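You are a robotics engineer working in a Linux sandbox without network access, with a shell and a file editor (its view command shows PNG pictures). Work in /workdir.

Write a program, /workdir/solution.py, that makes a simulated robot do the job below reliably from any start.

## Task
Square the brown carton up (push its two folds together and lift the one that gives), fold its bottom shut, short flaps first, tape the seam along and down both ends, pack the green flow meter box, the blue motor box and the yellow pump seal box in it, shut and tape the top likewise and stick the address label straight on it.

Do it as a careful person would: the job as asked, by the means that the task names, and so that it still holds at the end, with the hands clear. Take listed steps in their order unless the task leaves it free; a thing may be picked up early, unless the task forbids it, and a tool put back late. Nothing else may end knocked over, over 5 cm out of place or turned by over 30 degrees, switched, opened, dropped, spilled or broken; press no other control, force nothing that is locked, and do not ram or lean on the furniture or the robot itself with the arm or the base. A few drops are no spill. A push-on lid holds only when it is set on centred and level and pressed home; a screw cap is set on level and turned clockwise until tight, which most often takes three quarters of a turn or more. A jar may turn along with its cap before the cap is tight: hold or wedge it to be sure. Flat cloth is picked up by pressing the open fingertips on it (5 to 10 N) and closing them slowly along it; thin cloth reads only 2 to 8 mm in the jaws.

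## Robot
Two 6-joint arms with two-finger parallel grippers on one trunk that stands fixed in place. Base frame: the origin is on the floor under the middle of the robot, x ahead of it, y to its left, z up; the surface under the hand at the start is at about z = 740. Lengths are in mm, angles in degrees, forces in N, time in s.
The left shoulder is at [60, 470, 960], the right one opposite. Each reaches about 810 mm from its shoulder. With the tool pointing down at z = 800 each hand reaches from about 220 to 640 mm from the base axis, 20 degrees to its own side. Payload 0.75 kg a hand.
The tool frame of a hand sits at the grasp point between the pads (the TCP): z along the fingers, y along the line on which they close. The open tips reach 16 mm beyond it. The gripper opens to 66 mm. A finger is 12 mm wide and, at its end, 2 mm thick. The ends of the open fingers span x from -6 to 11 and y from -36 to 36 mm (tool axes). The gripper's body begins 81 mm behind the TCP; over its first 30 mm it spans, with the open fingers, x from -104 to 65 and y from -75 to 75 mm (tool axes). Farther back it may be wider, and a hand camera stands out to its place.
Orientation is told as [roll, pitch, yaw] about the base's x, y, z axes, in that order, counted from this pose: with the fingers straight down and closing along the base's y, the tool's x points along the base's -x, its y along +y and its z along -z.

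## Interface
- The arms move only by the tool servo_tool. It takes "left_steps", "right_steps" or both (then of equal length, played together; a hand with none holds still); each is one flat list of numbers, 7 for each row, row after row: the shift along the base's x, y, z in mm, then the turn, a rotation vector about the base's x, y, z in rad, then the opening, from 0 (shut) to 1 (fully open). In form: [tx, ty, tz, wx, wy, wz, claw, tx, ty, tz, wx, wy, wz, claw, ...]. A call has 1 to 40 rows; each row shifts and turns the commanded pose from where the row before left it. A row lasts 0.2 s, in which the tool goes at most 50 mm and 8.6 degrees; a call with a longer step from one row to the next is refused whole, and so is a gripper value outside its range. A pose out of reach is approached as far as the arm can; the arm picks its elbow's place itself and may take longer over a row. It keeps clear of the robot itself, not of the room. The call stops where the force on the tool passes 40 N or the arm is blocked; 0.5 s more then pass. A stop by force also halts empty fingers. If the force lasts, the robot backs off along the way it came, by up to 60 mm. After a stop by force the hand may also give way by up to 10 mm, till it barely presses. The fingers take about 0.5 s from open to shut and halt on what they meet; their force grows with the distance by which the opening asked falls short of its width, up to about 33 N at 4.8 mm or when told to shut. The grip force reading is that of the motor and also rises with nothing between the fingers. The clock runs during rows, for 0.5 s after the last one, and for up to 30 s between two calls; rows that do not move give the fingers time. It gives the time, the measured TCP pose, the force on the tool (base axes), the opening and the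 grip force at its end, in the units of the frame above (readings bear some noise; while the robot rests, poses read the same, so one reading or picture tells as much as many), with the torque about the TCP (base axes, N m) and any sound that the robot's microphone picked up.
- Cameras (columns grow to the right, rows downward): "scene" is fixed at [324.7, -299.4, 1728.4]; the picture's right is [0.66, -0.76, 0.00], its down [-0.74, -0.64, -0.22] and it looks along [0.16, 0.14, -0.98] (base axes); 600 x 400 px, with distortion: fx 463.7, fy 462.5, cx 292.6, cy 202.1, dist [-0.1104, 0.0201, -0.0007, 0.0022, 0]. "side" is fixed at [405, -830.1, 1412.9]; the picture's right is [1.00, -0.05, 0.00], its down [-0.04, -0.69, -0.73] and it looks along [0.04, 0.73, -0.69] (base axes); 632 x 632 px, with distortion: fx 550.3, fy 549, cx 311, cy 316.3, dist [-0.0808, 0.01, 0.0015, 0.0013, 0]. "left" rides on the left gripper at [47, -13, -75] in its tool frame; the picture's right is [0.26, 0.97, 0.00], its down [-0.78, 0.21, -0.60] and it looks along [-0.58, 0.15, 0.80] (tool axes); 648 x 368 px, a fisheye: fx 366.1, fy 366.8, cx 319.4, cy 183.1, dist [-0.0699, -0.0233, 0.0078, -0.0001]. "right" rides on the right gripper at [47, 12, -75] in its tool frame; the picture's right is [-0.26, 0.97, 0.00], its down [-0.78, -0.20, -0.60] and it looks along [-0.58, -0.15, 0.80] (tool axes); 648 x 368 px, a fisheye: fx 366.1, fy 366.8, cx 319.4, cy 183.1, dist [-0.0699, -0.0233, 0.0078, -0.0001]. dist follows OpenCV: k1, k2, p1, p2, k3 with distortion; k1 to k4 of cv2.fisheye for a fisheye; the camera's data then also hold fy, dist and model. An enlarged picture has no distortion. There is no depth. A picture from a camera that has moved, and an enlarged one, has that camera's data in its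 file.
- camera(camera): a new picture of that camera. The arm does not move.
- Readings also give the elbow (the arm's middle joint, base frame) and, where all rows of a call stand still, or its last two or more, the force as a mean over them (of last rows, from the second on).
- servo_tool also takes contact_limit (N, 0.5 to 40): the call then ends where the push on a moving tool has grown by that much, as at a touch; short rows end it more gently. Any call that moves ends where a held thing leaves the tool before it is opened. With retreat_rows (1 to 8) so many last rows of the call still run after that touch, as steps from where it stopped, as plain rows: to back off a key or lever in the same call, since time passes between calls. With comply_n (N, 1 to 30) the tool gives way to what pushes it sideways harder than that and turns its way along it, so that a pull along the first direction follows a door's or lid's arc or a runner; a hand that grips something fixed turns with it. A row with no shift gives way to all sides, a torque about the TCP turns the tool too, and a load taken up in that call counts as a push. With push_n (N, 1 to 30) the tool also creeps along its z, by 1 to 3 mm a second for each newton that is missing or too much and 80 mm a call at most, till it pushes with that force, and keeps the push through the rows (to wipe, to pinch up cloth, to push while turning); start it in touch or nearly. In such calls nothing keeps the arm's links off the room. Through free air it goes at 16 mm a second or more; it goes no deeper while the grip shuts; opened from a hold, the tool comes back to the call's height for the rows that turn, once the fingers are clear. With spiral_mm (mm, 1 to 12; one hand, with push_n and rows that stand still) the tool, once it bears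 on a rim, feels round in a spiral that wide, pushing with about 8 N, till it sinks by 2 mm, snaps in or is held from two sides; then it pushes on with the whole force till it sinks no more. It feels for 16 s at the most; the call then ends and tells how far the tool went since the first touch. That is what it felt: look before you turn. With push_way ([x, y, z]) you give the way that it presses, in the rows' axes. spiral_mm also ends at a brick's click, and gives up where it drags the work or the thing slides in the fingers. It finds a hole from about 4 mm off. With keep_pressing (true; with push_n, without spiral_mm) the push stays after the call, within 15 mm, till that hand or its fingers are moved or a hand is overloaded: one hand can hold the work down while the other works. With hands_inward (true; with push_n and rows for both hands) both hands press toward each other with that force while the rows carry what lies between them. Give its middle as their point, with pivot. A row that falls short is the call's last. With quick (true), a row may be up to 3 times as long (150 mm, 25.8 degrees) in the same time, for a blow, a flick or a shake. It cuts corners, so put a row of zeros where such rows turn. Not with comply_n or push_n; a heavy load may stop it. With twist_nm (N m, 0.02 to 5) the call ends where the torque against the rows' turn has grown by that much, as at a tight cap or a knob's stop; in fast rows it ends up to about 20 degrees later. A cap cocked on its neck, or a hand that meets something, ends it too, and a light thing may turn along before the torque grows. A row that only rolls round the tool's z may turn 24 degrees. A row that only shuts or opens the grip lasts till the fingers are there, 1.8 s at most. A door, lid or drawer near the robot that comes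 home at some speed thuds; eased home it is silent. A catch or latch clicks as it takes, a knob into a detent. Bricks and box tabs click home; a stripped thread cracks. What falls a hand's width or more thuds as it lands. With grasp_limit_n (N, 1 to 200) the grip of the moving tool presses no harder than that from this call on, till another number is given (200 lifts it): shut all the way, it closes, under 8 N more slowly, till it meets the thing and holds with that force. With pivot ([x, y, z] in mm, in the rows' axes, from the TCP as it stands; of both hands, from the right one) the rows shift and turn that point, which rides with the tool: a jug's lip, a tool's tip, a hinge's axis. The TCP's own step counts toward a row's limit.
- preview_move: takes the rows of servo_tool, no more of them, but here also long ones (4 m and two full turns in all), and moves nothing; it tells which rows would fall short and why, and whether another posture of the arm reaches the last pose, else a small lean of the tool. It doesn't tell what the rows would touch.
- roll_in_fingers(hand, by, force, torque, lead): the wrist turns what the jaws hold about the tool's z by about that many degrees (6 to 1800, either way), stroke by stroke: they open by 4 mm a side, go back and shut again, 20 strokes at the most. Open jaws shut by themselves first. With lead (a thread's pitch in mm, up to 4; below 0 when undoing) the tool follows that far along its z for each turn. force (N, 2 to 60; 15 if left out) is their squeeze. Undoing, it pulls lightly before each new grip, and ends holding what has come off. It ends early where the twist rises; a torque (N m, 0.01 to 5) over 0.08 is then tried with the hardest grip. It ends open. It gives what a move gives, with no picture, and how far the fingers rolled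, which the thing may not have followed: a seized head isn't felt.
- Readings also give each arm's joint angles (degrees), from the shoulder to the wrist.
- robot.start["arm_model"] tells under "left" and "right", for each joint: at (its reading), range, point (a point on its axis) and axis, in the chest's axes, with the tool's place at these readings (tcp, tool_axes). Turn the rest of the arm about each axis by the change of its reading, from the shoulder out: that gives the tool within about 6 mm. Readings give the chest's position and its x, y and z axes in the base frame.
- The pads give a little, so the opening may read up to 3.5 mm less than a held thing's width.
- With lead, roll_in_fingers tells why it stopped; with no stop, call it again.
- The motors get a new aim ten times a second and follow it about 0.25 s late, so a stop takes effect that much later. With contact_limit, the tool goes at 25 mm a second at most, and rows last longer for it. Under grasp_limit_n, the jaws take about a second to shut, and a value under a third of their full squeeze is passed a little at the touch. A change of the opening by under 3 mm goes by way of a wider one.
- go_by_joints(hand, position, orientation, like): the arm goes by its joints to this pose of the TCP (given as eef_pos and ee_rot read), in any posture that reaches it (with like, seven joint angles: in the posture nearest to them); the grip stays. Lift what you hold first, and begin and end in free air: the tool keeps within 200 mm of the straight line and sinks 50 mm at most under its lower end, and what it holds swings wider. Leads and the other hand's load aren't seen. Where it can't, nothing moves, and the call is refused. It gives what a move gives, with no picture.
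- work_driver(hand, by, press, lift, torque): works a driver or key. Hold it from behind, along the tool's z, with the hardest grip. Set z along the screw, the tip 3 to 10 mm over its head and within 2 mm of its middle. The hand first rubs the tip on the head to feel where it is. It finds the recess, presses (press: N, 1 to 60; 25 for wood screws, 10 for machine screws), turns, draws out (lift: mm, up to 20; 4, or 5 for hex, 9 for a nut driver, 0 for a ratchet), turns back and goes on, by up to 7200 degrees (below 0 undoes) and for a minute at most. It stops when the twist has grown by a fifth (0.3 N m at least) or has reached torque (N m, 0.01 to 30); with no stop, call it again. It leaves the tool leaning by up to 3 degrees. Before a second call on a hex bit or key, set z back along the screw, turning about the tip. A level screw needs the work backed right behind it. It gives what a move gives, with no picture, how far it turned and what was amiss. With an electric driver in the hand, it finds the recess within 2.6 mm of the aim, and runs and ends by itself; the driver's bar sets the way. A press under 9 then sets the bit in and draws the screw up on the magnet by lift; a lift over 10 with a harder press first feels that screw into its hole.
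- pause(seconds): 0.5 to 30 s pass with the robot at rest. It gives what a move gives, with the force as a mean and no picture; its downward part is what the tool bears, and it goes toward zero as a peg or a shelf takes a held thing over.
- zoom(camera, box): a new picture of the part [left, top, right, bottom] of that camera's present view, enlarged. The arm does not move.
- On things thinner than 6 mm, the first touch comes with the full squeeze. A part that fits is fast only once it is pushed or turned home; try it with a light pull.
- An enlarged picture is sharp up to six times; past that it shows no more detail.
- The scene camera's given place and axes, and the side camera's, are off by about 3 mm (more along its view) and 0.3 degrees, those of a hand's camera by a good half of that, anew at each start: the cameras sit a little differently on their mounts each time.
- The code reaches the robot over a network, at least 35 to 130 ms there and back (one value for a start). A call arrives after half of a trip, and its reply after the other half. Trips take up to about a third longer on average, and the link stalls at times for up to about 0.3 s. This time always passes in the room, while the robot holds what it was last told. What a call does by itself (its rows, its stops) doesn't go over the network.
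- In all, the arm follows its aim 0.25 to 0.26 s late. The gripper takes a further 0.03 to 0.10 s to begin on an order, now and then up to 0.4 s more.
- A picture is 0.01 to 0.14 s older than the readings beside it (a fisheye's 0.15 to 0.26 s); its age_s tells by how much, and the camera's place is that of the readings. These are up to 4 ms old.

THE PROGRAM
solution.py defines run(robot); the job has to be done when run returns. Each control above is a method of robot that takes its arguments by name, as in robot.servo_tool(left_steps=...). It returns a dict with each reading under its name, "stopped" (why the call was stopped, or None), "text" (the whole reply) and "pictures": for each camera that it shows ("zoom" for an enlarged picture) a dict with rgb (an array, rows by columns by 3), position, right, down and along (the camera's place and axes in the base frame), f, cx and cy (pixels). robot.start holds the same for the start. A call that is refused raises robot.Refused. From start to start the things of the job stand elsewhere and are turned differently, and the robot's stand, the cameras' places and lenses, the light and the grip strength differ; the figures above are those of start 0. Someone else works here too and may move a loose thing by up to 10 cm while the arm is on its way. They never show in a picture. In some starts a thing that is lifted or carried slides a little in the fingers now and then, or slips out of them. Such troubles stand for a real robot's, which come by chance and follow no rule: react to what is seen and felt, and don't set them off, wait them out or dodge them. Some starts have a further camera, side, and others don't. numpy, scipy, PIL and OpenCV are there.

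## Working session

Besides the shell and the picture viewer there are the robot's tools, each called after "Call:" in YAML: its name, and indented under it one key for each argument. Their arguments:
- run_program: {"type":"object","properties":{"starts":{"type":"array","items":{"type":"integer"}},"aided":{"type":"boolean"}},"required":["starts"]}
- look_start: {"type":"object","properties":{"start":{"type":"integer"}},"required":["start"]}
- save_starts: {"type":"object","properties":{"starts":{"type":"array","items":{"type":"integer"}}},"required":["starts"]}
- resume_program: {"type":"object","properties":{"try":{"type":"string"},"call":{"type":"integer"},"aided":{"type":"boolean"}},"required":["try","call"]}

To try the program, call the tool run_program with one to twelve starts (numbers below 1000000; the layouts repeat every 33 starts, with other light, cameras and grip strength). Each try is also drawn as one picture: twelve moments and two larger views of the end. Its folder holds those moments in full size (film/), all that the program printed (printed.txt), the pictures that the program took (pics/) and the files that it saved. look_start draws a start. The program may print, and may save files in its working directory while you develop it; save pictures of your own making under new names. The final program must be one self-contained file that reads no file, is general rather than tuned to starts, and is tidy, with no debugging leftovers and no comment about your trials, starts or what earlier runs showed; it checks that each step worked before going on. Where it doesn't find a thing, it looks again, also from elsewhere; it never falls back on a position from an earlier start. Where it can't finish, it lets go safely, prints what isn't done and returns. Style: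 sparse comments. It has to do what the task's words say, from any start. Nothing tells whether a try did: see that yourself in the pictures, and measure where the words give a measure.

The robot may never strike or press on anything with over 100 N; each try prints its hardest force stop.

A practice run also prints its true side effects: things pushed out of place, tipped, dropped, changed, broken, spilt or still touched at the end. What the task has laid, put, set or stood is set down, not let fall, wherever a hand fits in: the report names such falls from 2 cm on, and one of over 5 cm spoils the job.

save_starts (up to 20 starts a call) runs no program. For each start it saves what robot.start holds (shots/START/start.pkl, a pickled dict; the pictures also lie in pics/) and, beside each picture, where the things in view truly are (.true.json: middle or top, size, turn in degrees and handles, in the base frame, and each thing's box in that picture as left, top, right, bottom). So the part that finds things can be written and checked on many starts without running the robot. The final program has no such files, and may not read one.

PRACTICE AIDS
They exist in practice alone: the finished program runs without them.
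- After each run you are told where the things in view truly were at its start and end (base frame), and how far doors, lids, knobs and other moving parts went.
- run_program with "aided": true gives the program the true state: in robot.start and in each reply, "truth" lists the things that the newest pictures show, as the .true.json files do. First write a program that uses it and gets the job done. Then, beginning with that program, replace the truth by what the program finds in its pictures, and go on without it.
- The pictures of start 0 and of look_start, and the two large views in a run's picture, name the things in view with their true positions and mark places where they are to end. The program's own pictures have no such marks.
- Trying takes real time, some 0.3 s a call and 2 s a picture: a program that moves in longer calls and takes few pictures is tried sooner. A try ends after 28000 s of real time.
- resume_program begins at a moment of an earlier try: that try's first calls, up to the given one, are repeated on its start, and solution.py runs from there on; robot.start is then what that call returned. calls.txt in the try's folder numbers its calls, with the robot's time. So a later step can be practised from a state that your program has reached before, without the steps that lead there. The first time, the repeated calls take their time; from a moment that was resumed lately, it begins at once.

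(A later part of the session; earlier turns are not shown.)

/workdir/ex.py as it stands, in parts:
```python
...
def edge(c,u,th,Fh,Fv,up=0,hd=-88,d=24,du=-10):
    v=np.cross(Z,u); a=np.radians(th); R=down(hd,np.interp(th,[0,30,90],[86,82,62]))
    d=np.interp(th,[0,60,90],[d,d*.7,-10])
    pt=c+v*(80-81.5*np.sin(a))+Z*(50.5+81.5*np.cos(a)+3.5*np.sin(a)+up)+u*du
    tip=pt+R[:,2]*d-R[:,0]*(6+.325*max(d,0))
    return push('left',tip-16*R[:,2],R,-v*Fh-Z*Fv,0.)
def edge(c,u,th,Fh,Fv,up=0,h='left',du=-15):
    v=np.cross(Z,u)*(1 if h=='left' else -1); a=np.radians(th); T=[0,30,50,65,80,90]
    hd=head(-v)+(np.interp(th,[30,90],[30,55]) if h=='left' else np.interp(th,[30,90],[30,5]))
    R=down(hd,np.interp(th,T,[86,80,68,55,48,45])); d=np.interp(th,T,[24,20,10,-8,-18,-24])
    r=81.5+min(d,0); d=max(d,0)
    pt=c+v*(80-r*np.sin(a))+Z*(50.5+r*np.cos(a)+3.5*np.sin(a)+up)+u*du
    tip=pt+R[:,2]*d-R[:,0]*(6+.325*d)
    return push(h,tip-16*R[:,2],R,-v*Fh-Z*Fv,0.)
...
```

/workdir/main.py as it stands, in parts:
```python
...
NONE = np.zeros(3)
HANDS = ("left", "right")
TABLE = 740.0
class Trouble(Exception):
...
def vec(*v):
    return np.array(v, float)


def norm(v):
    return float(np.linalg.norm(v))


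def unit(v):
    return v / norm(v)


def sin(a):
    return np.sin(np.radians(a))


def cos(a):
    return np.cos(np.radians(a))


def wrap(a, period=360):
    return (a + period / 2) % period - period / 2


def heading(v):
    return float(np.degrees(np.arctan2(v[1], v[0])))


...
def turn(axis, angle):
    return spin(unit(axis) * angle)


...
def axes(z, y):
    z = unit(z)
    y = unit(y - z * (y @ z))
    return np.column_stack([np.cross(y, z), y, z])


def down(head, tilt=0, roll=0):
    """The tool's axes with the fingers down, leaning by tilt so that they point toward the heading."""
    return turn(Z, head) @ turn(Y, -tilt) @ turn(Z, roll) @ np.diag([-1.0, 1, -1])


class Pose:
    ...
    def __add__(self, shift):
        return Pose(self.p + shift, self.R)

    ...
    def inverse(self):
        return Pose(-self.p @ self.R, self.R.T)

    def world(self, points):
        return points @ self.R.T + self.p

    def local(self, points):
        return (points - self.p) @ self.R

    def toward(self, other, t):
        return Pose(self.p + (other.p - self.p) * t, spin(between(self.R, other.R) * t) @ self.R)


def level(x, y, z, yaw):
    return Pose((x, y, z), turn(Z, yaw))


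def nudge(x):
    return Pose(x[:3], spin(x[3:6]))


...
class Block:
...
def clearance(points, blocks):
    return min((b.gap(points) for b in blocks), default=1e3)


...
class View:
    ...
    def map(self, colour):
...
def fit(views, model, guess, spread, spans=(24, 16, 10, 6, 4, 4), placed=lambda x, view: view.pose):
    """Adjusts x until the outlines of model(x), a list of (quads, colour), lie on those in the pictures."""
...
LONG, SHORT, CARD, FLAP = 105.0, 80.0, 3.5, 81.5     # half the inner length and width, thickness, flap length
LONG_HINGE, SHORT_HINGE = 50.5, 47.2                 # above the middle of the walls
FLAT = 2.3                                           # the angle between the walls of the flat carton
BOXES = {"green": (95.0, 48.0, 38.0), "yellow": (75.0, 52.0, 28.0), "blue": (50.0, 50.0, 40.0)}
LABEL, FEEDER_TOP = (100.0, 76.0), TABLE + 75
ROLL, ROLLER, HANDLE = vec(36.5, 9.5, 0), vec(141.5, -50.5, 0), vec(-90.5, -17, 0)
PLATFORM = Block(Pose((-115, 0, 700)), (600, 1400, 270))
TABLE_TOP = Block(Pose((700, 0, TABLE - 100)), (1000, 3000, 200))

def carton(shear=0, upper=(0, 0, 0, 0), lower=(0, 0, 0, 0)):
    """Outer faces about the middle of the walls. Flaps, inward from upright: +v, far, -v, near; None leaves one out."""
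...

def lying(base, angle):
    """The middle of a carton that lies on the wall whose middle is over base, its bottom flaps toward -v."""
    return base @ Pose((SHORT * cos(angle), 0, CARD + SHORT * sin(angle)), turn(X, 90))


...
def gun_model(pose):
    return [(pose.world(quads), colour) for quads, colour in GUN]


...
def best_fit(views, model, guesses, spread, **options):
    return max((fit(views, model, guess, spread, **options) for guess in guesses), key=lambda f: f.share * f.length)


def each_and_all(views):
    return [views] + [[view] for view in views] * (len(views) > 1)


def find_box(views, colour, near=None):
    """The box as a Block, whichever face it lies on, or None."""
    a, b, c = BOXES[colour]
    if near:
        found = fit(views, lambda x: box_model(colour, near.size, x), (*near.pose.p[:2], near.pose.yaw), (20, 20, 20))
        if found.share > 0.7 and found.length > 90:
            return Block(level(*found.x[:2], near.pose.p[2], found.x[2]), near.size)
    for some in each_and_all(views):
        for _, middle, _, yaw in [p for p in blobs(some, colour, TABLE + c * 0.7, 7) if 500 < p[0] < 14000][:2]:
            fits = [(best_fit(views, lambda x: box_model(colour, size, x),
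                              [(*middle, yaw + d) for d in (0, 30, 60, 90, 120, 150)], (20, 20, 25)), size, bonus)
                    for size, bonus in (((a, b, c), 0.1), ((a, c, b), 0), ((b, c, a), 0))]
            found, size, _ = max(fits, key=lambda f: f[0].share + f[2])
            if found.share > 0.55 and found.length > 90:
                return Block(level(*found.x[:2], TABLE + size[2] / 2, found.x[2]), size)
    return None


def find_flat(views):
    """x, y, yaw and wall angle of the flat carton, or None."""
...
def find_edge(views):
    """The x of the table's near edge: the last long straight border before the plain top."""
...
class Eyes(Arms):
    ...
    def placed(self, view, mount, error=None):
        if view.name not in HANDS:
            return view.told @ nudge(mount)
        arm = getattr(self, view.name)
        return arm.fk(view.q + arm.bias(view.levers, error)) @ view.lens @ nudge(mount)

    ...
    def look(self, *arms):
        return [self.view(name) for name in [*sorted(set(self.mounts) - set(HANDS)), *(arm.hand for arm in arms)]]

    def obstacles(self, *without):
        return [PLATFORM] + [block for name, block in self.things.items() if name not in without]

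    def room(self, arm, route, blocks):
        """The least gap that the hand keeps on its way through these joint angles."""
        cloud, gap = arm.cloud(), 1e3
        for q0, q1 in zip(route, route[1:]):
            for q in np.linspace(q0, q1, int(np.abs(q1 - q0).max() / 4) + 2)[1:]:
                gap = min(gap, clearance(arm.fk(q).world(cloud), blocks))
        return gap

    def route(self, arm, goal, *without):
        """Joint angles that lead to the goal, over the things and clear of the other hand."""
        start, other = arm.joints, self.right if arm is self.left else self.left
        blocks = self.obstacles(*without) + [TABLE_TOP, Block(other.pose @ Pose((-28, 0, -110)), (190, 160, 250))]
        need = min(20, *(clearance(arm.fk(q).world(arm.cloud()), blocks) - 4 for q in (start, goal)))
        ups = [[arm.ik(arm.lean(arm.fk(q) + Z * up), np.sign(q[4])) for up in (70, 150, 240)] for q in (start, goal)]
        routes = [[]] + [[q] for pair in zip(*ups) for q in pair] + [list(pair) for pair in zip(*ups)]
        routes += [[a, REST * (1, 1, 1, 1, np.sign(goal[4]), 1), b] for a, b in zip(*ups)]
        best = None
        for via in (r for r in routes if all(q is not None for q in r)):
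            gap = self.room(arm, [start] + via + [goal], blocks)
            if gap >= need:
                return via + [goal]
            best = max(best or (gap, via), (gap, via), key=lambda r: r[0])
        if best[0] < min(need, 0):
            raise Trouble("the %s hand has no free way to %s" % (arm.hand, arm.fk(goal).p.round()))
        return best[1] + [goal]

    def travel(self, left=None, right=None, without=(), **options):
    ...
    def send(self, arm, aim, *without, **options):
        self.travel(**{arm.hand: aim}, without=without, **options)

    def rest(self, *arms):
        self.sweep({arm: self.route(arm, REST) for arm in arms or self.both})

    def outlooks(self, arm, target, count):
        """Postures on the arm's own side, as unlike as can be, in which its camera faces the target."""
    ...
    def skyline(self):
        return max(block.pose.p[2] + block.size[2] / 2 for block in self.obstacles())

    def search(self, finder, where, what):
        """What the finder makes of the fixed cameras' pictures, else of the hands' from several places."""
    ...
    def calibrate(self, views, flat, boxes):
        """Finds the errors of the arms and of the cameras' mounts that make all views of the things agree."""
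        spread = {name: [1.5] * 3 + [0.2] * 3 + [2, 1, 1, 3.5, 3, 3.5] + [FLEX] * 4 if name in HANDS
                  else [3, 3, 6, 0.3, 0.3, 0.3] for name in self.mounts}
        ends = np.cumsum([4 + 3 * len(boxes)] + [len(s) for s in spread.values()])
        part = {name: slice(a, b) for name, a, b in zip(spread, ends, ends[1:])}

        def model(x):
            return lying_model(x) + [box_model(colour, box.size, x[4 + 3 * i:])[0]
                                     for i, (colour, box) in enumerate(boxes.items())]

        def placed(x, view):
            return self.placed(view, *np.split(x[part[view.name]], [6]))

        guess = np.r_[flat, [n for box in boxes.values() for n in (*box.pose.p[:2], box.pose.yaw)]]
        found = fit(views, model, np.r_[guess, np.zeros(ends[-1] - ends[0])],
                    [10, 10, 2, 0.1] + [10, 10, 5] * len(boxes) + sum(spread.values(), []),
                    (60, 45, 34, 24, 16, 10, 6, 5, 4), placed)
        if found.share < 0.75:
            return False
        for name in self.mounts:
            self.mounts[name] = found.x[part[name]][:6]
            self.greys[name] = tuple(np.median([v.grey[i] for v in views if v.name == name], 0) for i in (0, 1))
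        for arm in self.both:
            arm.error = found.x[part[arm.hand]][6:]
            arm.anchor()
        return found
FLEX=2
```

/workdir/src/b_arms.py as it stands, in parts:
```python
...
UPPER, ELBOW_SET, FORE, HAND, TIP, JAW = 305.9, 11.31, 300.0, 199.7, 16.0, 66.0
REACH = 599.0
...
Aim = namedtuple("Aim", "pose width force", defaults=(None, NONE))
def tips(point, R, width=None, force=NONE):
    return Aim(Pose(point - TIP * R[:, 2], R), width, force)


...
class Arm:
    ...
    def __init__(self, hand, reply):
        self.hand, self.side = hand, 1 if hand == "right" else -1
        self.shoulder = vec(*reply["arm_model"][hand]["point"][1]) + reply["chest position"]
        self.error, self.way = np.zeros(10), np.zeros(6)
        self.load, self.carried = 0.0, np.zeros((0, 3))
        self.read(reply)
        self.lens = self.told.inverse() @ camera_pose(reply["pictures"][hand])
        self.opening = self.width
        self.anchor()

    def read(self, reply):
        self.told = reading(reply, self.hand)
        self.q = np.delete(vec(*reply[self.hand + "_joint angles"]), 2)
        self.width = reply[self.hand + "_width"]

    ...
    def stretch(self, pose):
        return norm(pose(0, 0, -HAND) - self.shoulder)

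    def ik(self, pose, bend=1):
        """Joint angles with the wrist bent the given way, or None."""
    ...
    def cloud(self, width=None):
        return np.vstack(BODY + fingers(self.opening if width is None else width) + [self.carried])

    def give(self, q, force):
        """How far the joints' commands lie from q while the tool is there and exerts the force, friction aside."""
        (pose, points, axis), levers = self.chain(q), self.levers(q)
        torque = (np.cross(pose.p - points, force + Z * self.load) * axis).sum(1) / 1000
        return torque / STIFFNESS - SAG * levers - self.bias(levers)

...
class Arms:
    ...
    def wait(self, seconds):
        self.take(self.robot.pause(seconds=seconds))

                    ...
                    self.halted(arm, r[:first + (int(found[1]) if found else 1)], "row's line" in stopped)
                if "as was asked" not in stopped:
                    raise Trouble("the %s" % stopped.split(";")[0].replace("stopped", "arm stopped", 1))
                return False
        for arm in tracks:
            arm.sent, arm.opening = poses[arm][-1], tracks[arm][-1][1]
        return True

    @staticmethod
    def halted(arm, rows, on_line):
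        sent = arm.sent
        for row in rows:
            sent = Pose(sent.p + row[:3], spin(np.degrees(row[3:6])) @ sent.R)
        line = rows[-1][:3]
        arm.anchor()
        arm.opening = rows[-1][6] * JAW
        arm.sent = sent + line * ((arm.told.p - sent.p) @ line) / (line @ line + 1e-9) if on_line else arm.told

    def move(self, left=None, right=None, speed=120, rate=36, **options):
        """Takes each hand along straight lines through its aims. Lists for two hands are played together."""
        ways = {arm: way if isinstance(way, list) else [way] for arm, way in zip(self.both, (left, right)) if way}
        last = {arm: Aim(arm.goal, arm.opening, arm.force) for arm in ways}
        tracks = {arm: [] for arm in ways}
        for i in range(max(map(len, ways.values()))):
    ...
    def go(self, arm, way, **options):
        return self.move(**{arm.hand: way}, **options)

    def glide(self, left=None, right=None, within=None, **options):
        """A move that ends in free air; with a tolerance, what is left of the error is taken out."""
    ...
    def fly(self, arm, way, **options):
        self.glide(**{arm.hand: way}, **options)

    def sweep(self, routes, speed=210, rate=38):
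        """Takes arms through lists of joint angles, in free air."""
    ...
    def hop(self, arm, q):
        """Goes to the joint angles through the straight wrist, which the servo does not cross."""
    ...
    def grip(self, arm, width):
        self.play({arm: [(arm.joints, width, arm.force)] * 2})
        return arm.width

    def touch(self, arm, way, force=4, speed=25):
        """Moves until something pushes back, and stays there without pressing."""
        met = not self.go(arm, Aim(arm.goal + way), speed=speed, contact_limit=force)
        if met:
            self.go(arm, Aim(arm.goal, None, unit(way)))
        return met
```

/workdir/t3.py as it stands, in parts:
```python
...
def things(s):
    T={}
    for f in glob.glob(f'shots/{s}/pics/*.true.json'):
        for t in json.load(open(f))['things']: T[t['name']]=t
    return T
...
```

```bash
cd /workdir; python3 - <<'E'
import re
p='src/b_arms.py'; s=open(p).read()
s=s.replace("""        self.load, self.carried = 0.0, np.zeros((0, 3))
        self.read(reply)""","""        self.take_up()
        self.read(reply)""")
s=s.replace("""    def read(self, reply):
        self.told""","""    def take_up(self, points=np.zeros((0, 3)), weight=0.0, nose=NONE):
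        \"\"\"Notes what the hand holds: points through it, its weight, and the point with which it presses.\"\"\"
        self.carried, self.weight, self.nose = points, weight, nose

    def read(self, reply):
        self.told""")
s=s.replace("""        torque = (np.cross(pose.p - points, force + Z * self.load) * axis).sum(1) / 1000
""","""        moment = np.cross(pose(*self.nose) - points, force) + np.cross(pose(*self.nose / 3) - points, Z * self.weight)
        torque = (moment * axis).sum(1) / 1000
""")
s=s[:s.index("    def touch(self")].rstrip()+"\n"
open(p,'w').write(s)
p='src/e_eyes.py'; s=open(p).read()
s=s.replace("[FLEX] * 4","[2] * 4").replace("FLEX=2\n","").replace("FLEX=2","")
s=s.replace("return [PLATFORM] + [block","return [PLATFORM, BACK] + [block")
s=s.replace("""        return max(block.pose.p[2] + block.size[2] / 2 for block in self.obstacles())""","""        return max([TABLE + 95] + [block.pose.p[2] + block.size[2] / 2 for block in self.things.values()])""")
s=s.replace("""    def route(self, arm, goal, *without):""","""    @staticmethod
    def fits(arm, pose, blocks, width=JAW, bend=1):
        \"\"\"The gap that the hand has at this pose; far below zero where the arm does not reach.\"\"\"
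        if arm.stretch(pose) > REACH - 8 or arm.ik(pose, bend) is None:
            return -1e3
        return clearance(pose.world(arm.cloud(width)), blocks)

    def route(self, arm, goal, *without):""")
open(p,'w').write(s)
p='src/d_things.py'; s=open(p).read()
s=s.replace("""TABLE_TOP = Block(""","""BACK = Block(Pose((665, 0, TABLE), turn(Y, 20)) @ Pose((50, 0, 140)), (100, 2000, 280))
TABLE_TOP = Block(""")
open(p,'w').write(s)
E
cat > src/f_boxes.py <<'E'

# ---------------------------------------------------------------- the small boxes

SLOTS = {"green": (32, 36), "blue": (28, -36), "yellow": (-58, -8)}     # in the carton, along and across its seam
FLOOR = -SHORT_HINGE
Carry = namedtuple("Carry", "arm grasp place opening")


def grasps(size):
    """Tool poses, in a box's own frame, that hold it by two sides near its top."""
    for yaw, (along, across) in zip((0, 90, 180, 270), (size[:2], size[1::-1]) * 2):
        for pitch, back in itertools.product((6, 14, 22, 30, 38, 46), np.arange(0, along / 2 - 15, 13)):
            if across < JAW - 10:
                yield tips(vec(-back * cos(yaw), -back * sin(yaw), size[2] / 2 - 17), down(yaw, pitch)).pose


def pitch_of(grasp):
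    return float(np.degrees(np.arccos(-grasp.w[2])))


def girth(box, grasp):
    return float(np.abs(grasp.v) @ box.size)


class Packer(Eyes):
    def see_box(self, colour, views):
        near = self.things.pop(colour, None)
        where = near.pose.p if near else vec(420, 100, TABLE)
        self.things[colour] = find_box(views, colour, near) or self.search(
            lambda some: find_box(some, colour), where, "the %s box" % colour)
        return self.things[colour]

    def options(self, arm, colour, box=None, more=()):
        """The grasps that the hand has room for, with that room."""
        box, blocks = box or self.things[colour], self.obstacles(colour) + list(more)
        found = [(min(self.fits(arm, box.pose @ grasp + Z * up, blocks) for up in (0, 35)), grasp)
                 for grasp in grasps(box.size)]
        return [(min(gap, 12) - abs(pitch_of(grasp) - 20) / 8 - norm(grasp(0, 0, TIP)[:2]) / 12, grasp)
                for gap, grasp in found if gap > -2]

    def plan_parking(self, colour, zones, for_right=False):
        """A move that takes the box out of the zones, if it can be to where the right hand gets at it later."""
        box, blocks = self.things[colour], self.obstacles(colour)
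        ways = sorted(((score, arm, grasp) for arm in self.both for score, grasp in self.options(arm, colour)),
                      key=lambda way: -way[0])
        handy = tips(Z * (box.size[2] / 2 - 17), down(0, 22)).pose
        spots = []
        for x, y in itertools.product(np.arange(self.edge + 42, 540, 20), np.arange(-100, 335, 20)):
            place = level(x, y, box.pose.p[2], heading(vec(x, y, 0) - self.right.shoulder))
            points = Block(place, box.size).points()
            if clearance(points, blocks[2:]) > 32:
                cost = norm(place.p - box.pose.p) + 2000 * (clearance(points, zones) < 0)
                cost += 800 * (self.fits(self.right, place @ handy, blocks + [self.work_block()]) < 12)
                spots.append((cost, place))
        for cost, spot in sorted(spots, key=lambda s: s[0]):
            if for_right and cost >= 800:
                break
            for (_, arm, grasp), twist in itertools.product(ways, (0, 180, -20, 20, 160, 200)):
                place = spot @ level(0, 0, 0, twist)
                if min(self.fits(arm, place @ grasp + Z * up, blocks) for up in (0, 50)) > 8:
                    if cost < 2000 or arm is self.right and self.options(self.left, colour, Block(place, box.size)):
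                        return Carry(arm, grasp, place, JAW)
        raise Trouble("no hand can move the %s box" % colour)

    def plan_packing(self, colour):
        box, (u, v) = self.things[colour], SLOTS[colour]
        blocks = self.obstacles(colour, "carton") + panels(self.carton, self.flaps)
        best = (-1, None)
        for score, grasp in self.options(self.right, colour):
            width, facing = girth(box, grasp), heading(grasp.w) if u > 0 else heading(-grasp.w)
            for du, roll, dip in itertools.product((-8, 0, 8), (v * 0.3, v * 0.45), (-8, 0, 8)):
                R = turn(X, roll) @ turn(Y, dip) @ turn(Z, -facing)
                place = self.carton @ Pose((u + du, v, FLOOR + np.abs(R[2]) @ box.size / 2), R)
                gap = min(self.fits(self.right, place @ grasp + Z * up, blocks, width + 9) for up in (0, 25, 50))
                gap = min(gap, clearance(Block(place, box.size).points(), blocks), 12)
                merit = gap + score / 3 - abs(dip) / 8
                if gap > 2 and merit > best[0]:
                    best = (merit, Carry(self.right, grasp, place, width + 9))
        return best[1]

    def pick(self, colour, arm, grasp):
        """Takes the box up. False if it was not where it had been seen, or did not come."""
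        box = self.things[colour]
        pose = box.pose @ grasp
        back = -unit(pose.w * (1, 1, 0)) * (40 + 1.5 * pitch_of(grasp))
        hovers = [pose + Z * up + back * k for up in (65, 100, 150) for k in (1, 0.5, 0)]
        hover = max(hovers, key=lambda p: min(self.fits(arm, p, self.obstacles()), 18))
        self.send(arm, Aim(hover, JAW))
        views = self.look(arm)
        now = self.see_box(colour, views)
        if (now.size != box.size).any() or norm(now.pose.p - box.pose.p) > 12 or abs(now.pose.yaw - box.pose.yaw) % 345 > 10:
            return False
        now = self.things[colour] = find_box(views[-1:], colour, now, False) or now
        pose = now.pose @ grasp
        self.fly(arm, [Aim(Pose((*pose.p[:2], hover.p[2]), pose.R)), Aim(pose + Z * 30)], within=2.5)
        self.go(arm, Aim(pose), speed=70)
        if abs(self.grip(arm, 0) + 1.5 - girth(box, grasp)) > 5:
            self.grip(arm, JAW)
            self.fly(arm, Aim(pose + Z * 60))
            return False
        del self.things[colour]
        arm.take_up(grasp.local(Block(Pose(NONE), box.size).points()))
        self.held[arm] = colour, Block(grasp.inverse(), box.size)
        self.fly(arm, Aim(pose + Z * 35), speed=80)
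        return True

    def put(self, arm, place, opening, height=35):
        colour, box = self.held[arm]
        pose = place @ box.pose.inverse()
        self.send(arm, Aim(pose + Z * height))
        self.fly(arm, Aim(pose + Z * min(height, 70)), within=2.5)
        self.go(arm, [Aim(pose + Z * 10), Aim(pose, None, -Z * 2)], speed=70)
        self.release(arm, opening)
        self.things[colour] = Block(level(*place.p, place.yaw), box.size)
        self.fly(arm, [Aim(pose + Z * 30), Aim(pose + Z * max(height - 20, 60))], speed=100)

    def release(self, arm, opening):
        self.grip(arm, opening)
        self.held.pop(arm, None)
        arm.take_up()

    def carry(self, colour, plan, height=35):
        if not self.pick(colour, plan.arm, plan.grasp):
            self.rest(plan.arm)
            return False
        self.put(plan.arm, plan.place, plan.opening, height)
        return True

    def in_the_way(self, zones):
        return [colour for colour in BOXES if clearance(self.things[colour].points(), zones) < -6]

    def clear_space(self, zones):
        for _ in range(12):
            views = self.look()
            for colour in BOXES:
                self.see_box(colour, views)
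            plans, trouble = [], None
            for colour in self.in_the_way(zones):
                try:
                    plans.append((colour, self.plan_parking(colour, zones)))
                except Trouble as found:
                    trouble = found
            if not plans:
                if trouble:
                    raise trouble
                return
            colour, plan = min(plans, key=lambda p: p[1].arm is self.right)
            self.carry(colour, plan)
            self.rest(plan.arm)
        raise Trouble("the boxes stay in the way")

    def packed(self, colour):
        inside = np.abs(self.carton.local(self.things[colour].pose.p))
        return inside[0] < LONG and inside[1] < SHORT

    def pack(self, colour):
        for _ in range(6):
            self.see_box(colour, self.look())
            if self.packed(colour):
                return
            plan = self.plan_packing(colour)
            if plan:
                self.carry(colour, plan, 190)
            else:
                plan = self.plan_parking(colour, [self.work_block()], for_right=True)
                self.carry(colour, plan)
            self.rest(plan.arm)
        raise Trouble("the %s box does not get into the carton" % colour)
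E
cat > src/g_flat.py <<'E'

# ---------------------------------------------------------------- squaring the carton up

MIDDLE = Pose((SHORT, 0, 0))     # of the flat carton, from the middle of the wall that it lies on
SEAM = -30                       # the seam's heading while the carton is worked on


def lying_block(base, angle=0, margin=0, height=None):
    run, rise = 2 * SHORT * cos(angle), 2 * SHORT * sin(angle) + 2 * CARD
    return Block(base @ Pose((run / 2, 0, rise / 2)),
                 (2 * (LONG + CARD + margin) + abs(run), 2 * (LONG_HINGE + FLAP + margin), height or rise))


def left_fold(base, gap=0, up=0, force=NONE, tilt=17):
    return tips(base(-LONG - CARD - 6 * cos(tilt) - gap, 0, 6 * sin(tilt) + up), down(base.yaw, tilt), 0, force)


def right_fold(base, angle=0, gap=0, up=0, force=NONE):
    point = base(LONG + 2 * SHORT * cos(angle) + CARD + 5.5 + gap, 0, 2 * SHORT * sin(angle) + 2.6 + up)
    return tips(point, down(base.yaw + 180, 26), 0, force)


def cradle(base, angle, gap=0, up=0, push=0, press=0):
    """One open finger lies on the upper wall, the other hooks behind the rising fold."""
    height = 2 * SHORT * sin(angle) - 11
    along = 2 * SHORT * cos(angle) - 4
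    if angle > 60:
        along = max(along, ((height - CARD) * cos(angle) + CARD) / sin(angle))
    R = down(base.yaw + 180, 16, -90)
    return tips(base(LONG + along + gap, 0, height + up) + R[:, 1] * JAW / 2, R, JAW, -base.u * push - Z * press)


def flap_pinch(pose, angle, out=0, pitch=6):
    """At the bottom flap of the lying carton's upper wall."""
    hinge = pose(SHORT * cos(angle), SHORT * sin(angle) + CARD / 2, LONG_HINGE + 45 + out)
    return Pose(hinge, turn(pose.u, -pitch) @ pose.R @ down(180))


class Opener(Packer):
    def see_lying(self, *angles, arms=()):
        guesses = [(*self.base.p[:2], self.base.yaw, angle) for angle in angles]

        def finder(views):
            found = best_fit(views, lying_model, guesses, (20, 20, 6, 12 if max(angles) > FLAT else 0.5))
            if found.share > 0.6 and found.length > 350:
                return found.x
            return find_flat(views) if min(angles) <= FLAT else None

        x, y, yaw, self.angle = self.search(finder, self.base.p, "the carton")
        self.base = level(x, y, TABLE, yaw)
        self.things["carton"] = lying_block(self.base, self.angle)

    def fixtures(self):
        return self.obstacles("carton", *BOXES)

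    def flat_room(self, base):
        block = lying_block(base, height=150)
        return min(block.gap(thing.points()) for thing in self.fixtures()[2:])

    def unease(self, base):
        """How badly the flat carton lies for being opened."""
        blocks = self.fixtures()
        gaps = [self.flat_room(base), self.fits(self.left, left_fold(base, 12).pose, blocks, 0),
                self.fits(self.left, left_fold(base, tilt=42).pose, blocks, 0),
                self.fits(self.right, right_fold(base, 0, 12).pose, blocks, 0),
                self.fits(self.right, cradle(base, 16, 25).pose, blocks),
                self.fits(self.right, flap_pinch(lying(base, 90), 90).pose, blocks, 0)]
        away = norm((base.p[:2] - (420, -150)) * (1, 0.5)) + 3 * abs(base.yaw + 90)
        return away + 10 * sum(max(0, 14 - gap) for gap in gaps)

    def work_block(self, work=None):
        return Block((work or self.work) @ Pose((0, 0, 92)), (2 * LONG + 15, 2 * SHORT + 90, 184))

    def work_zone(self, work):
        return Block(work @ Pose((15, 5, 0)), (330, 260, 300))

    def choose_places(self):
        places = [level(x, y, TABLE, yaw) for x in range(390, 451, 15) for y in range(-210, 11, 15)
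                  for yaw in (-100, -90, -80)]
        self.opening_place = min(places, key=self.unease)
        if self.unease(self.base) < self.unease(self.opening_place) + 35:
            self.opening_place = self.base
        blocks = self.fixtures()[2:]
        self.work = min((level(x, y, TABLE, SEAM) for x in (385, 400, 415) for y in range(-190, -79, 10)),
                        key=lambda w: norm(w.p[:2] - (400, -120)) - 10 * min(
                            0, *(self.work_zone(w).gap(block.points()) for block in blocks)))

    def drag_path(self):
        """Poses of the flat carton on its way to where it is opened: shifted, turned, shifted."""
        start, end = self.base @ MIDDLE, self.opening_place @ MIDDLE
        need = min(10, self.flat_room(self.base) - 1, self.flat_room(self.opening_place) - 1)
        paths = [[start, end]] + [[start, level(x, y, TABLE, start.yaw), level(x, y, TABLE, end.yaw), end]
                                  for x in range(340, 461, 30) for y in range(-300, -89, 30)]

        def steps(path):
            return [a.toward(b, t) @ MIDDLE.inverse() for a, b in zip(path, path[1:]) for t in np.linspace(0, 1, 6)]

        def cost(path):
            length = sum(norm(b.p - a.p) for a, b in zip(path, path[1:]))
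            return length + 20 * max(0, need - min(map(self.flat_room, steps(path))))

        return steps(min(paths, key=cost))

    def zones(self):
        place = self.opening_place
        return [lying_block(base, 0, 18, 300) for base in self.drag_path()] + [
            Block(place @ Pose((-LONG - 65, 0, 0)), (130, 110, 300)), self.work_zone(self.work),
            Block(place, (300, 310, 300))]

    def pressing(self, arm, spot, path, width):
        """Aims that keep the fingertips on this spot of the flat carton along its path, or None."""
        aims = []
        for base in path:
            point = base(*spot, 10)
            way = heading(point - arm.shoulder) if not aims else way + wrap(base.yaw - yaw)
            yaw = base.yaw
            aims.append((point, way))
        for tilt in (8, 16, 24, 32, 40, 48):
            poses = [tips(point, down(way, tilt), width) for point, way in aims]
            if min(self.fits(arm, aim.pose, self.obstacles("carton"), width) for aim in poses) > 5:
                return poses
        return None

    def drag(self):
        """Two hands turn and shift the flat carton. Where the left does not reach it, the right shifts it alone."""
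        path = self.drag_path()
        for spots in (((-75, 0), (215, 0)), ((-75, -60), (215, 0)), ((-75, 60), (215, 0)), ((-75, 100), (190, -90))):
            ways = {arm: self.pressing(arm, spot, path, 0) for arm, spot in zip(self.both, spots)}
            if all(ways.values()):
                break
        else:
            shift = (path[5] @ MIDDLE).p - (self.base @ MIDDLE).p
            if norm(shift) < 25:
                shift = (path[-1] @ MIDDLE).p - (self.base @ MIDDLE).p
            path = [self.base, self.base + shift]
            ways = {self.right: self.pressing(self.right, (SHORT, 0), path, JAW)}
            if not ways[self.right]:
                raise Trouble("no hand reaches the flat carton")

        def aims(i, up=0, force=0):
            return {arm.hand: Aim(way[i].pose + Z * up, way[i].width, -Z * force) for arm, way in ways.items()}

        self.travel(**aims(0, 45))
        was = self.base
        self.see_lying(FLAT)
        if norm(self.base.p - was.p) > 15:
            return
        self.move(**aims(0, 0, 0))
        self.move(**aims(0, 0, 10))
        pulls = {arm.hand: [Aim(b.pose, b.width, (b.pose.p - a.pose.p) * 4 / max(norm(b.pose.p - a.pose.p), 3) - Z * 10)
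                            for a, b in zip(way, way[1:])] for arm, way in ways.items()}
        self.move(**pulls, speed=60, rate=20)
        self.move(**aims(-1, 0, 8))
        self.glide(**{hand: [aim, aims(-1, 50)[hand]] for hand, aim in aims(-1, 3).items()})
        self.base = path[-1]

    def line_up(self):
        for _ in range(6):
            self.choose_places()
            self.clear_space(self.zones())
            if self.opening_place is self.base:
                return
            self.drag()
            self.see_lying(FLAT)
            self.rest()
        if self.unease(self.base) > 250:
            raise Trouble("the flat carton does not come to where it can be opened")

    def pop(self, rise):
        """Pushes the two folds together and lifts the right one until the carton opens."""
        for _ in range(3):
            was = self.base
            self.travel(left_fold(was, 14, 35), right_fold(was, 0, 14, 35))
            self.see_lying(FLAT, arms=self.both)
            if norm(self.base.p - was.p) < 15:
                break
        base = self.base
        self.glide(left_fold(base, 10, 12), right_fold(base, 0, 10, 12), within=2.5)
        self.move(left_fold(base, 9, 0, -Z * 3), right_fold(base, 0, 9, rise, -Z * 2), speed=40)
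        self.move(left_fold(base, 0, 0, base.u * 14 - Z * 3), right_fold(base, 0, 0, rise, -base.u * 14 - Z * 2), speed=40)
        span = norm(self.right.tip - self.left.tip)
        for angle, force in ((5, 17), (10, 20), (16, 23), (22, 26), (28, 28)):
            line = unit(right_fold(base, angle).pose.p - left_fold(base).pose.p)
            self.move(left_fold(base, 0, 0, line * force - Z * 4), right_fold(base, angle, 0, rise, -line * force), speed=40)
            if norm(self.right.tip - self.left.tip) < span - 9:
                break
        for angle in (40, 55):
            line = unit(right_fold(base, angle).pose.p - left_fold(base).pose.p)
            self.move(left_fold(base, 0, 0, line * 8 - Z * 4, 17 + angle * 0.3), right_fold(base, angle, 0, 0, -line * 8),
                      speed=60)
        self.move([left_fold(base, 0, 0, -Z * 4, 34)],
                  [right_fold(base, 40, 0, 0, -base.u * 2), right_fold(base, 20, 8), right_fold(base, 14, 24, 8)], speed=80)
        self.fly(self.right, right_fold(base, 14, 24, 75))
        self.see_lying(FLAT, 18)
        return self.angle > 9

    def overbend(self):
        """Leans the walls over as far as they go and holds them there, so that they spring back to square."""
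        base, angle = self.base, self.angle
        steps = [a for a in (40, 60, 75, 88) if a > angle + 8]
        self.send(self.right, cradle(base, angle, 14, 50))
        if angle < 70:
            self.go(self.left, left_fold(base, 0, 0, base.u * 2 - Z * 5, 42))
        self.fly(self.right, cradle(base, angle, 14, 8), within=3)
        self.go(self.right, [cradle(base, angle, 10), cradle(base, angle, 0, 0, 2, 2)], speed=50)
        for a in steps:
            self.go(self.right, cradle(base, a, 0, 0, 3, np.interp(a, (40, 88), (2, 9))), speed=60)
        if angle < 70:
            away = left_fold(base, 40, 60, tilt=42)
            self.fly(self.left, [away, Aim(away.pose - base.u * 80 + Z * 100)])
        for a in (100, 115, 128, 136):
            self.go(self.right, cradle(base, a, 0, 0, 4, 12), speed=50)
        self.wait(12)
        self.go(self.right, [cradle(base, a, 0, 0, 0, f) for a, f in ((120, 8), (105, 6), (92, 3))], speed=70)
        self.fly(self.right, [cradle(base, 84, 4), cradle(base, 84, 10, 60)], speed=70)
        self.angle = 86
        self.things["carton"] = lying_block(base, self.angle)
        self.rest()
        self.see_lying(86, 60, 20)

    def square_up(self):
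        for rise in (0, 2, -1, 4):
            if self.angle > 9 or self.pop(rise):
                break
            self.glide(left_fold(self.base, 20, 60))
        else:
            raise Trouble("the flat carton does not open")
        for _ in range(3):
            self.overbend()
            if self.angle > 83:
                return
        if self.angle < 78:
            raise Trouble("the carton does not stay square")

    def stand_up(self):
        """Takes the lying carton by a bottom flap and stands it on its open top flaps."""
        arm, start = self.right, lying(self.base, self.angle)
        pinch = flap_pinch(start, self.angle)
        self.send(arm, Aim(flap_pinch(start, self.angle, 62, 18).__add__(Z * 6), 40))
        self.fly(arm, Aim(flap_pinch(start, self.angle, 58, 16)), within=3)
        self.go(arm, Aim(pinch), speed=80)
        if not 0.5 < self.grip(arm, 0) < 7:
            raise Trouble("the right hand missed the carton's flap")
        grasp = start.inverse() @ flap_pinch(start, self.angle, 0, 0)
        end = self.work @ level(0, 0, LONG_HINGE + FLAP, 180)
        corners, swing = carton().reshape(-1, 3), wrap(end.yaw - start.yaw + 90) - 90
        aims = []
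        for pitch, share in ((0, 0), (15, 0.02), (30, 0.06), (50, 0.14), (70, 0.24), (90, 0.4), (90, 0.7), (90, 1)):
            R = turn(Z, swing * share) @ self.base.R @ turn(X, 90 - pitch)
            x, y, _ = start.p + (end.p - start.p) * min(1, share * 1.5)
            aims.append(Aim(Pose((x, y, TABLE + 28 - (corners @ R[2]).min()), R) @ grasp))
        self.fly(arm, aims, speed=110)
        self.go(arm, Aim(end @ grasp, None, -Z * 2), speed=50)
        self.grip(arm, 30)
        self.fly(arm, [Aim(end @ grasp + Z * 5), Aim(end @ grasp + Z * 85)], speed=100)
        self.stand(self.work + Z * (LONG_HINGE + FLAP), (0, 0, 0, 0))
E
cat > src/h_flaps.py <<'E'

# ---------------------------------------------------------------- the flaps

def short_flap(box, side, angle, force=0, gap=0, up=0):
    """Shut fingertips on the near (side -1) or far (side 1) short flap."""
    inward, reach = -box.u * side, np.interp(angle, (0, 90, 140), (64, 56, 38))
    lean = np.interp(angle, (0, 60, 110), (-5, 5, 15)) if side > 0 else np.interp(angle, (90, 120), (25, 15))
    normal = Z * sin(angle) - inward * cos(angle)
    point = box(LONG * side, 12 * side, SHORT_HINGE + up) + (inward * sin(angle) + Z * cos(angle)) * reach
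    return tips(point + normal * (CARD + 2 + gap), turn(np.cross(inward, Z), lean) @ down(box.yaw + 90 * side, 14), 0,
                -normal * force)


def over_shorts(box, up, force=0):
    return tips(box(0, -25, SHORT_HINGE + up), down(box.yaw + 90, 10), JAW, -Z * force)


def flap_edge(box, angle, push=0, press=0, up=0, back=0):
    """The slanted side of the left hand's fingers on the left long flap's edge."""
    R = down(box.yaw - 60, np.interp(angle, (0, 45), (98, 88)))
    point = box(-20, SHORT + back - FLAP * sin(angle), LONG_HINGE + FLAP * cos(angle) + CARD * sin(angle) + up)
    return tips(point + R @ (-15, 0, 28), R, 0, -box.v * push - Z * press)


def long_flap(box, side, angle, push=0, press=0, gap=0, up=0):
    """Shut fingertips on the left (side 1) or right (side -1) long flap."""
    normal = box.v * side * cos(angle) + Z * sin(angle)
    point = box(-25 * side, (SHORT - 62 * sin(angle)) * side, LONG_HINGE + 62 * cos(angle) + up)
    R = down(box.yaw - 43, 45) if side > 0 else down(box.yaw + 90, 36)
    return tips(point + normal * (CARD + 4 + gap), R, 0, -box.v * side * push - Z * press)


def over_seam(box, u, v=0, up=0, width=38, force=0):
    return tips(box(u, v, LONG_HINGE + CARD + 4 + up), down(box.yaw - 35, 42), width, -Z * force)


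def inside_flap(box, side, angle, push=0, press=0, gap=0, up=0):
    """Shut fingers against the inner side of a long flap's edge."""
    R = down(box.yaw - 48, 42 + angle / 5) if side > 0 else down(box.yaw + 80, 22 + angle / 5)
    point = box(0, (SHORT + FLAP * sin(angle) - 13 - gap) * side, LONG_HINGE + FLAP * cos(angle) + up)
    return tips(point + R[:, 2] * 20, R, 0, box.v * side * push - Z * press)


def squeeze(box, angle, up, force=0, gap=0):
    """Both hands on the long walls: the left's shut tips are a pivot, the right's open ones turn the carton."""
    roll, middle = turn(box.v, 25 - angle), box(0, 0, up - 14)
    R = turn(roll @ box.u, -25 * cos(angle)) @ roll @ axes(box.v, box.u)
    return dict(left=tips(middle + box.v * (SHORT + CARD + 4 + gap), down(box.yaw - 60, 50), 0, -box.v * force),
                right=tips(middle - box.v * (SHORT + CARD + 2 + gap), R, JAW, box.v * force))


def series(steps):
    return {hand: [step[hand] for step in steps] for hand in steps[0]}


class Folder(Opener):
    @property
    def upright(self):
        return self.carton.p[2] < TABLE + 2 * LONG_HINGE

    def stand(self, pose, flaps):
        self.carton, self.flaps = pose, tuple(flaps)
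        points = pose.local(pose.world(carton(0, flaps, (None,) * 4).reshape(-1, 3)))
        low, high = np.r_[points.min(0)[:2], TABLE - pose.p[2]], points.max(0)
        self.things["carton"] = Block(pose @ Pose((low + high) / 2), high - low)

    def see_carton(self, *arms):
        lower, height = ((90,) if self.upright else (0,)) * 4, self.carton.p[2]

        def model(x):
            return [(level(x[0], x[1], height, x[2]).world(carton(x[3], x[4:], lower)), "brown")]

        def finder(views):
            guess = (*self.carton.p[:2], self.carton.yaw, self.shear, *self.flaps)
            found = fit(views + [self.view(arm.hand) for arm in arms], model, guess, (20, 20, 8, 2, 4, 4, 4, 4),
                        (40, 28, 18, 12, 7, 4, 4))
            return found.x if found.share > 0.6 and found.length > 300 else None

        x = self.search(finder, self.carton.p, "the carton")
        self.shear = x[3]
        self.stand(level(x[0], x[1], height, x[2]), x[4:])

    def fold_shorts(self):
        box, last = self.carton, 128 if self.upright else 140

        def both(angle, force=0, **place):
            return dict(left=short_flap(box, -1, angle, force, **place), right=short_flap(box, 1, angle, force, **place))

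        self.travel(**both(0, gap=25, up=60))
        self.glide(**both(0, gap=18), within=3)
        for angle, force in ((0, 1.5), (15, 4), (35, 4.5), (60, 4.5), (90, 5), (115, 6), (last, 7)):
            self.move(**both(angle, force), speed=70)
        self.wait(6)
        self.move(**series([both(115, 2), both(90, gap=30)]), speed=100)
        self.glide(**both(90, gap=115))
        self.stand(box, (self.flaps[0], 80, self.flaps[2], 80))

    def fold_longs(self):
        box = self.carton
        self.send(self.left, flap_edge(box, 0, up=50, back=30))
        self.send(self.right, over_shorts(box, 115))
        self.glide(flap_edge(box, 0, up=15), over_shorts(box, 40), within=3)
        self.go(self.right, over_shorts(box, -1, 3), speed=60)
        for step in ((0, 0, 1), (8, 2.5, 4), (18, 2.5, 4), (30, 2, 4), (42, 2, 4)):
            self.go(self.left, flap_edge(box, *step), speed=60)
        self.fly(self.left, [flap_edge(box, 22, up=5), flap_edge(box, 15, up=22, back=10),
                             long_flap(box, 1, 15, gap=35, up=30), long_flap(box, 1, 17, gap=15)], speed=100)
        for step in ((17, 1, 1), (28, 2, 4), (40, 2, 5), (52, 1.5, 5)):
            self.go(self.left, long_flap(box, 1, *step), speed=60)
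        self.fly(self.right, Aim(over_shorts(box, 115).pose - box.v * 10))
        self.go(self.left, [long_flap(box, 1, *step) for step in ((65, 1, 5), (80, 0.5, 5), (90, 0, 10))], speed=60)
        self.fly(self.right, [long_flap(box, -1, 0, gap=35, up=60), long_flap(box, -1, 0, gap=18)])
        for angle, push, press in ((0, 1.5, 0), (12, 4.5, 3), (25, 4.5, 4), (40, 3, 4), (52, 1.5, 5), (70, 1, 5), (90, 0, 8)):
            self.move(long_flap(box, 1, 90, push / 2, 10), long_flap(box, -1, angle, push, press), speed=60)
        self.wait(3)
        self.glide(*([long_flap(box, side, 65), long_flap(box, side, 45, gap=25), long_flap(box, side, 30, gap=45, up=20)]
                     for side in (1, -1)), speed=90)
        self.stand(box, (52, 82, 52, 82))

    def shut(self):
        self.rest()
        self.see_carton()
        self.fold_shorts()
        self.see_carton()
        self.fold_longs()
        self.rest()
        self.see_carton()

    def turn_over(self):
        self.rest()
        self.see_carton()
        box, drop = self.carton, FLAP - CARD - 28
        self.travel(**squeeze(box, 0, 40, gap=60))
        self.glide(**squeeze(box, 0, 0, gap=14), within=3)
        self.move(**series([squeeze(box, 0, 0), squeeze(box, 0, 0, 15)]), speed=40)
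        for angle, up in ((0, 25), (10, 50), (45, 64), (90, 66), (135, 56), (170, 25), (184, -20), (184, -drop - 2)):
            self.move(**squeeze(box, angle, up, 15), speed=70, rate=33)
        self.move(**squeeze(box, 184, -drop))
        self.glide(**series([squeeze(box, 184, -drop, gap=15), squeeze(box, 184, 0, gap=45)]), speed=80)
        self.shear = -self.shear
        self.stand(box + Z * (CARD - FLAP), (0, 0, 0, 0))
        self.rest()
        self.see_carton()

    def splay(self):
        """Bends the long flaps outward, so that a hand fits between them."""
        box = self.carton

        def both(*step, **place):
            return dict(left=inside_flap(box, 1, *step, **place), right=inside_flap(box, -1, *step, **place))

        self.travel(**both(0, gap=10, up=55))
        self.glide(**both(0, gap=12), within=3)
        for step in ((0, 1, 0), (12, 4, 2), (28, 4, 3), (44, 3, 3)):
            self.move(**both(*step), speed=60)
        self.glide(**series([both(22, gap=10), both(15, gap=10, up=60)]), speed=100)
        self.stand(box, (-24, 0, -24, 0))
        self.rest()
        self.see_carton()

    def unsplay(self):
        box = self.carton

        def both(angle, *step, **place):
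            return dict(left=long_flap(box, 1, angle, *step, **place), right=long_flap(box, -1, angle, *step, **place))

        start = min(self.flaps[0], self.flaps[2])
        self.travel(**both(start, gap=45, up=20))
        self.glide(**both(start, gap=18), within=3)
        for step in ((start, 1), (-10, 3), (10, 3.5, 1)):
            self.move(**both(*step), speed=60)
        self.glide(**series([both(-5, gap=15), both(-5, gap=40, up=40)]), speed=100)
        self.stand(box, (0, 0, 0, 0))
E
cat > src/i_tape.py <<'E'

# ---------------------------------------------------------------- the tape and the label

GUN_GRASP = Pose((-45, -17, -2), down(180))
GUN_PARTS = {"roll": Block(Pose(ROLL), (106, 106, 58)), "handle": Block(Pose(HANDLE), (128, 28, 30)),
             "nose": Block(Pose((118, -34, 0)), (72, 60, 58))}
STRAIGHT = vec(-12, -12, 118, 0, 14, 5)      # a posture from which the wrist can be bent the other way
TOP, END, WHEEL = LONG_HINGE + CARD, LONG + CARD, 12.0


class Taper(Folder):
    def lay_gun(self, pose):
        self.gun = pose
        self.things.update({name: Block(pose @ part.pose, part.size) for name, part in GUN_PARTS.items()})

    def hold_gun(self, grasp):
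        self.held[self.right] = "gun", Block(grasp.inverse(), NONE)
        points = np.vstack([part.points() for part in GUN_PARTS.values()])
        self.right.take_up(grasp.local(points), 3.5, grasp.local(ROLLER))

    def take_gun(self):
        arm = self.right
        for _ in range(4):
            was = self.gun
            self.send(arm, Aim(was @ GUN_GRASP + Z * 90 - was.u * 30, JAW))
            self.lay_gun(self.search(find_gun, was.p, "the tape gun"))
            if norm(self.gun.p - was.p) > 25 or norm(arm.pose.p - was.p) > 160:
                continue
            pose = self.gun @ GUN_GRASP
            self.fly(arm, Aim(pose + Z * 40), within=3)
            self.go(arm, Aim(pose), speed=70)
            if 17 < self.grip(arm, 0) < 27:
                break
            self.grip(arm, JAW)
            self.fly(arm, Aim(pose + Z * 90))
        else:
            raise Trouble("the right hand does not get hold of the tape gun")
        for name in GUN_PARTS:
            del self.things[name]
        self.hold_gun(GUN_GRASP)
        self.go(arm, Aim(pose + Z * 30), speed=40)
        self.fly(arm, Aim(pose + Z * 150), speed=100)
        self.bend_wrist(-1)

    def bend_wrist(self, bend):
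        if np.sign(self.right.joints[4]) != bend:
            self.sweep({self.right: self.route(self.right, STRAIGHT * (1, 1, 1, 1, -bend, 1))}, speed=150)
            self.hop(self.right, STRAIGHT * (1, 1, 1, 1, bend, 1))

    def see_gun(self, *arms):
        """Finds how the gun sits in the hand."""
        pose = self.right.pose @ self.held[self.right][1].pose
        found = fit(self.look(*arms), lambda x: gun_model(pose @ Pose(GUN_GRASP.p) @ nudge(x) @ Pose(-GUN_GRASP.p)),
                    np.zeros(6), (5, 4, 4, 2, 4, 3))
        if found.share > 0.45 and found.length > 120:
            pose = pose @ Pose(GUN_GRASP.p) @ nudge(found.x) @ Pose(-GUN_GRASP.p)
            self.hold_gun(pose.inverse() @ self.right.pose)

    def return_gun(self):
        arm = self.right
        self.bend_wrist(1)
        self.send(arm, Aim(self.gun @ self.held[arm][1].pose.inverse() + Z * 70), speed=150)
        self.see_gun()
        pose = self.gun @ self.held[arm][1].pose.inverse()
        self.fly(arm, Aim(pose + Z * 25), within=3)
        self.go(arm, Aim(pose, None, -Z * 5), speed=40)
        self.release(arm, JAW)
        self.lay_gun(self.gun)
        self.fly(arm, Aim(pose + Z * 90), speed=100)

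    def roller(self, u, w, lean, push=0, press=0):
        """The roller's axis over the seam, w above the top, the handle leaning toward the near end."""
        box = self.carton
        R = box.R @ turn(Y, -lean) @ np.column_stack([-Z, X, -Y])
        gun = Pose(box(u, 0, TOP + w) - R @ ROLLER, R)
        return Aim(gun @ self.held[self.right][1].pose.inverse(), None, box.u * push - Z * press)

    def tape(self):
        left, right, roller, far = self.left, self.right, self.roller, END + WHEEL
        self.take_gun()
        self.send(right, roller(far + 45, 60, 13), speed=150)
        self.see_carton()
        box = self.carton
        self.send(left, over_seam(box, -45, up=75, width=JAW))
        self.fly(left, over_seam(box, -45, up=55, width=JAW), within=3)
        self.go(left, [over_seam(box, -45, 0, 20, 50, 4), over_seam(box, -45, 0, 0, 38, 7), over_seam(box, -45, force=10)],
                speed=60)
        self.fly(right, roller(far + 30, -50, 13))
        self.see_gun()
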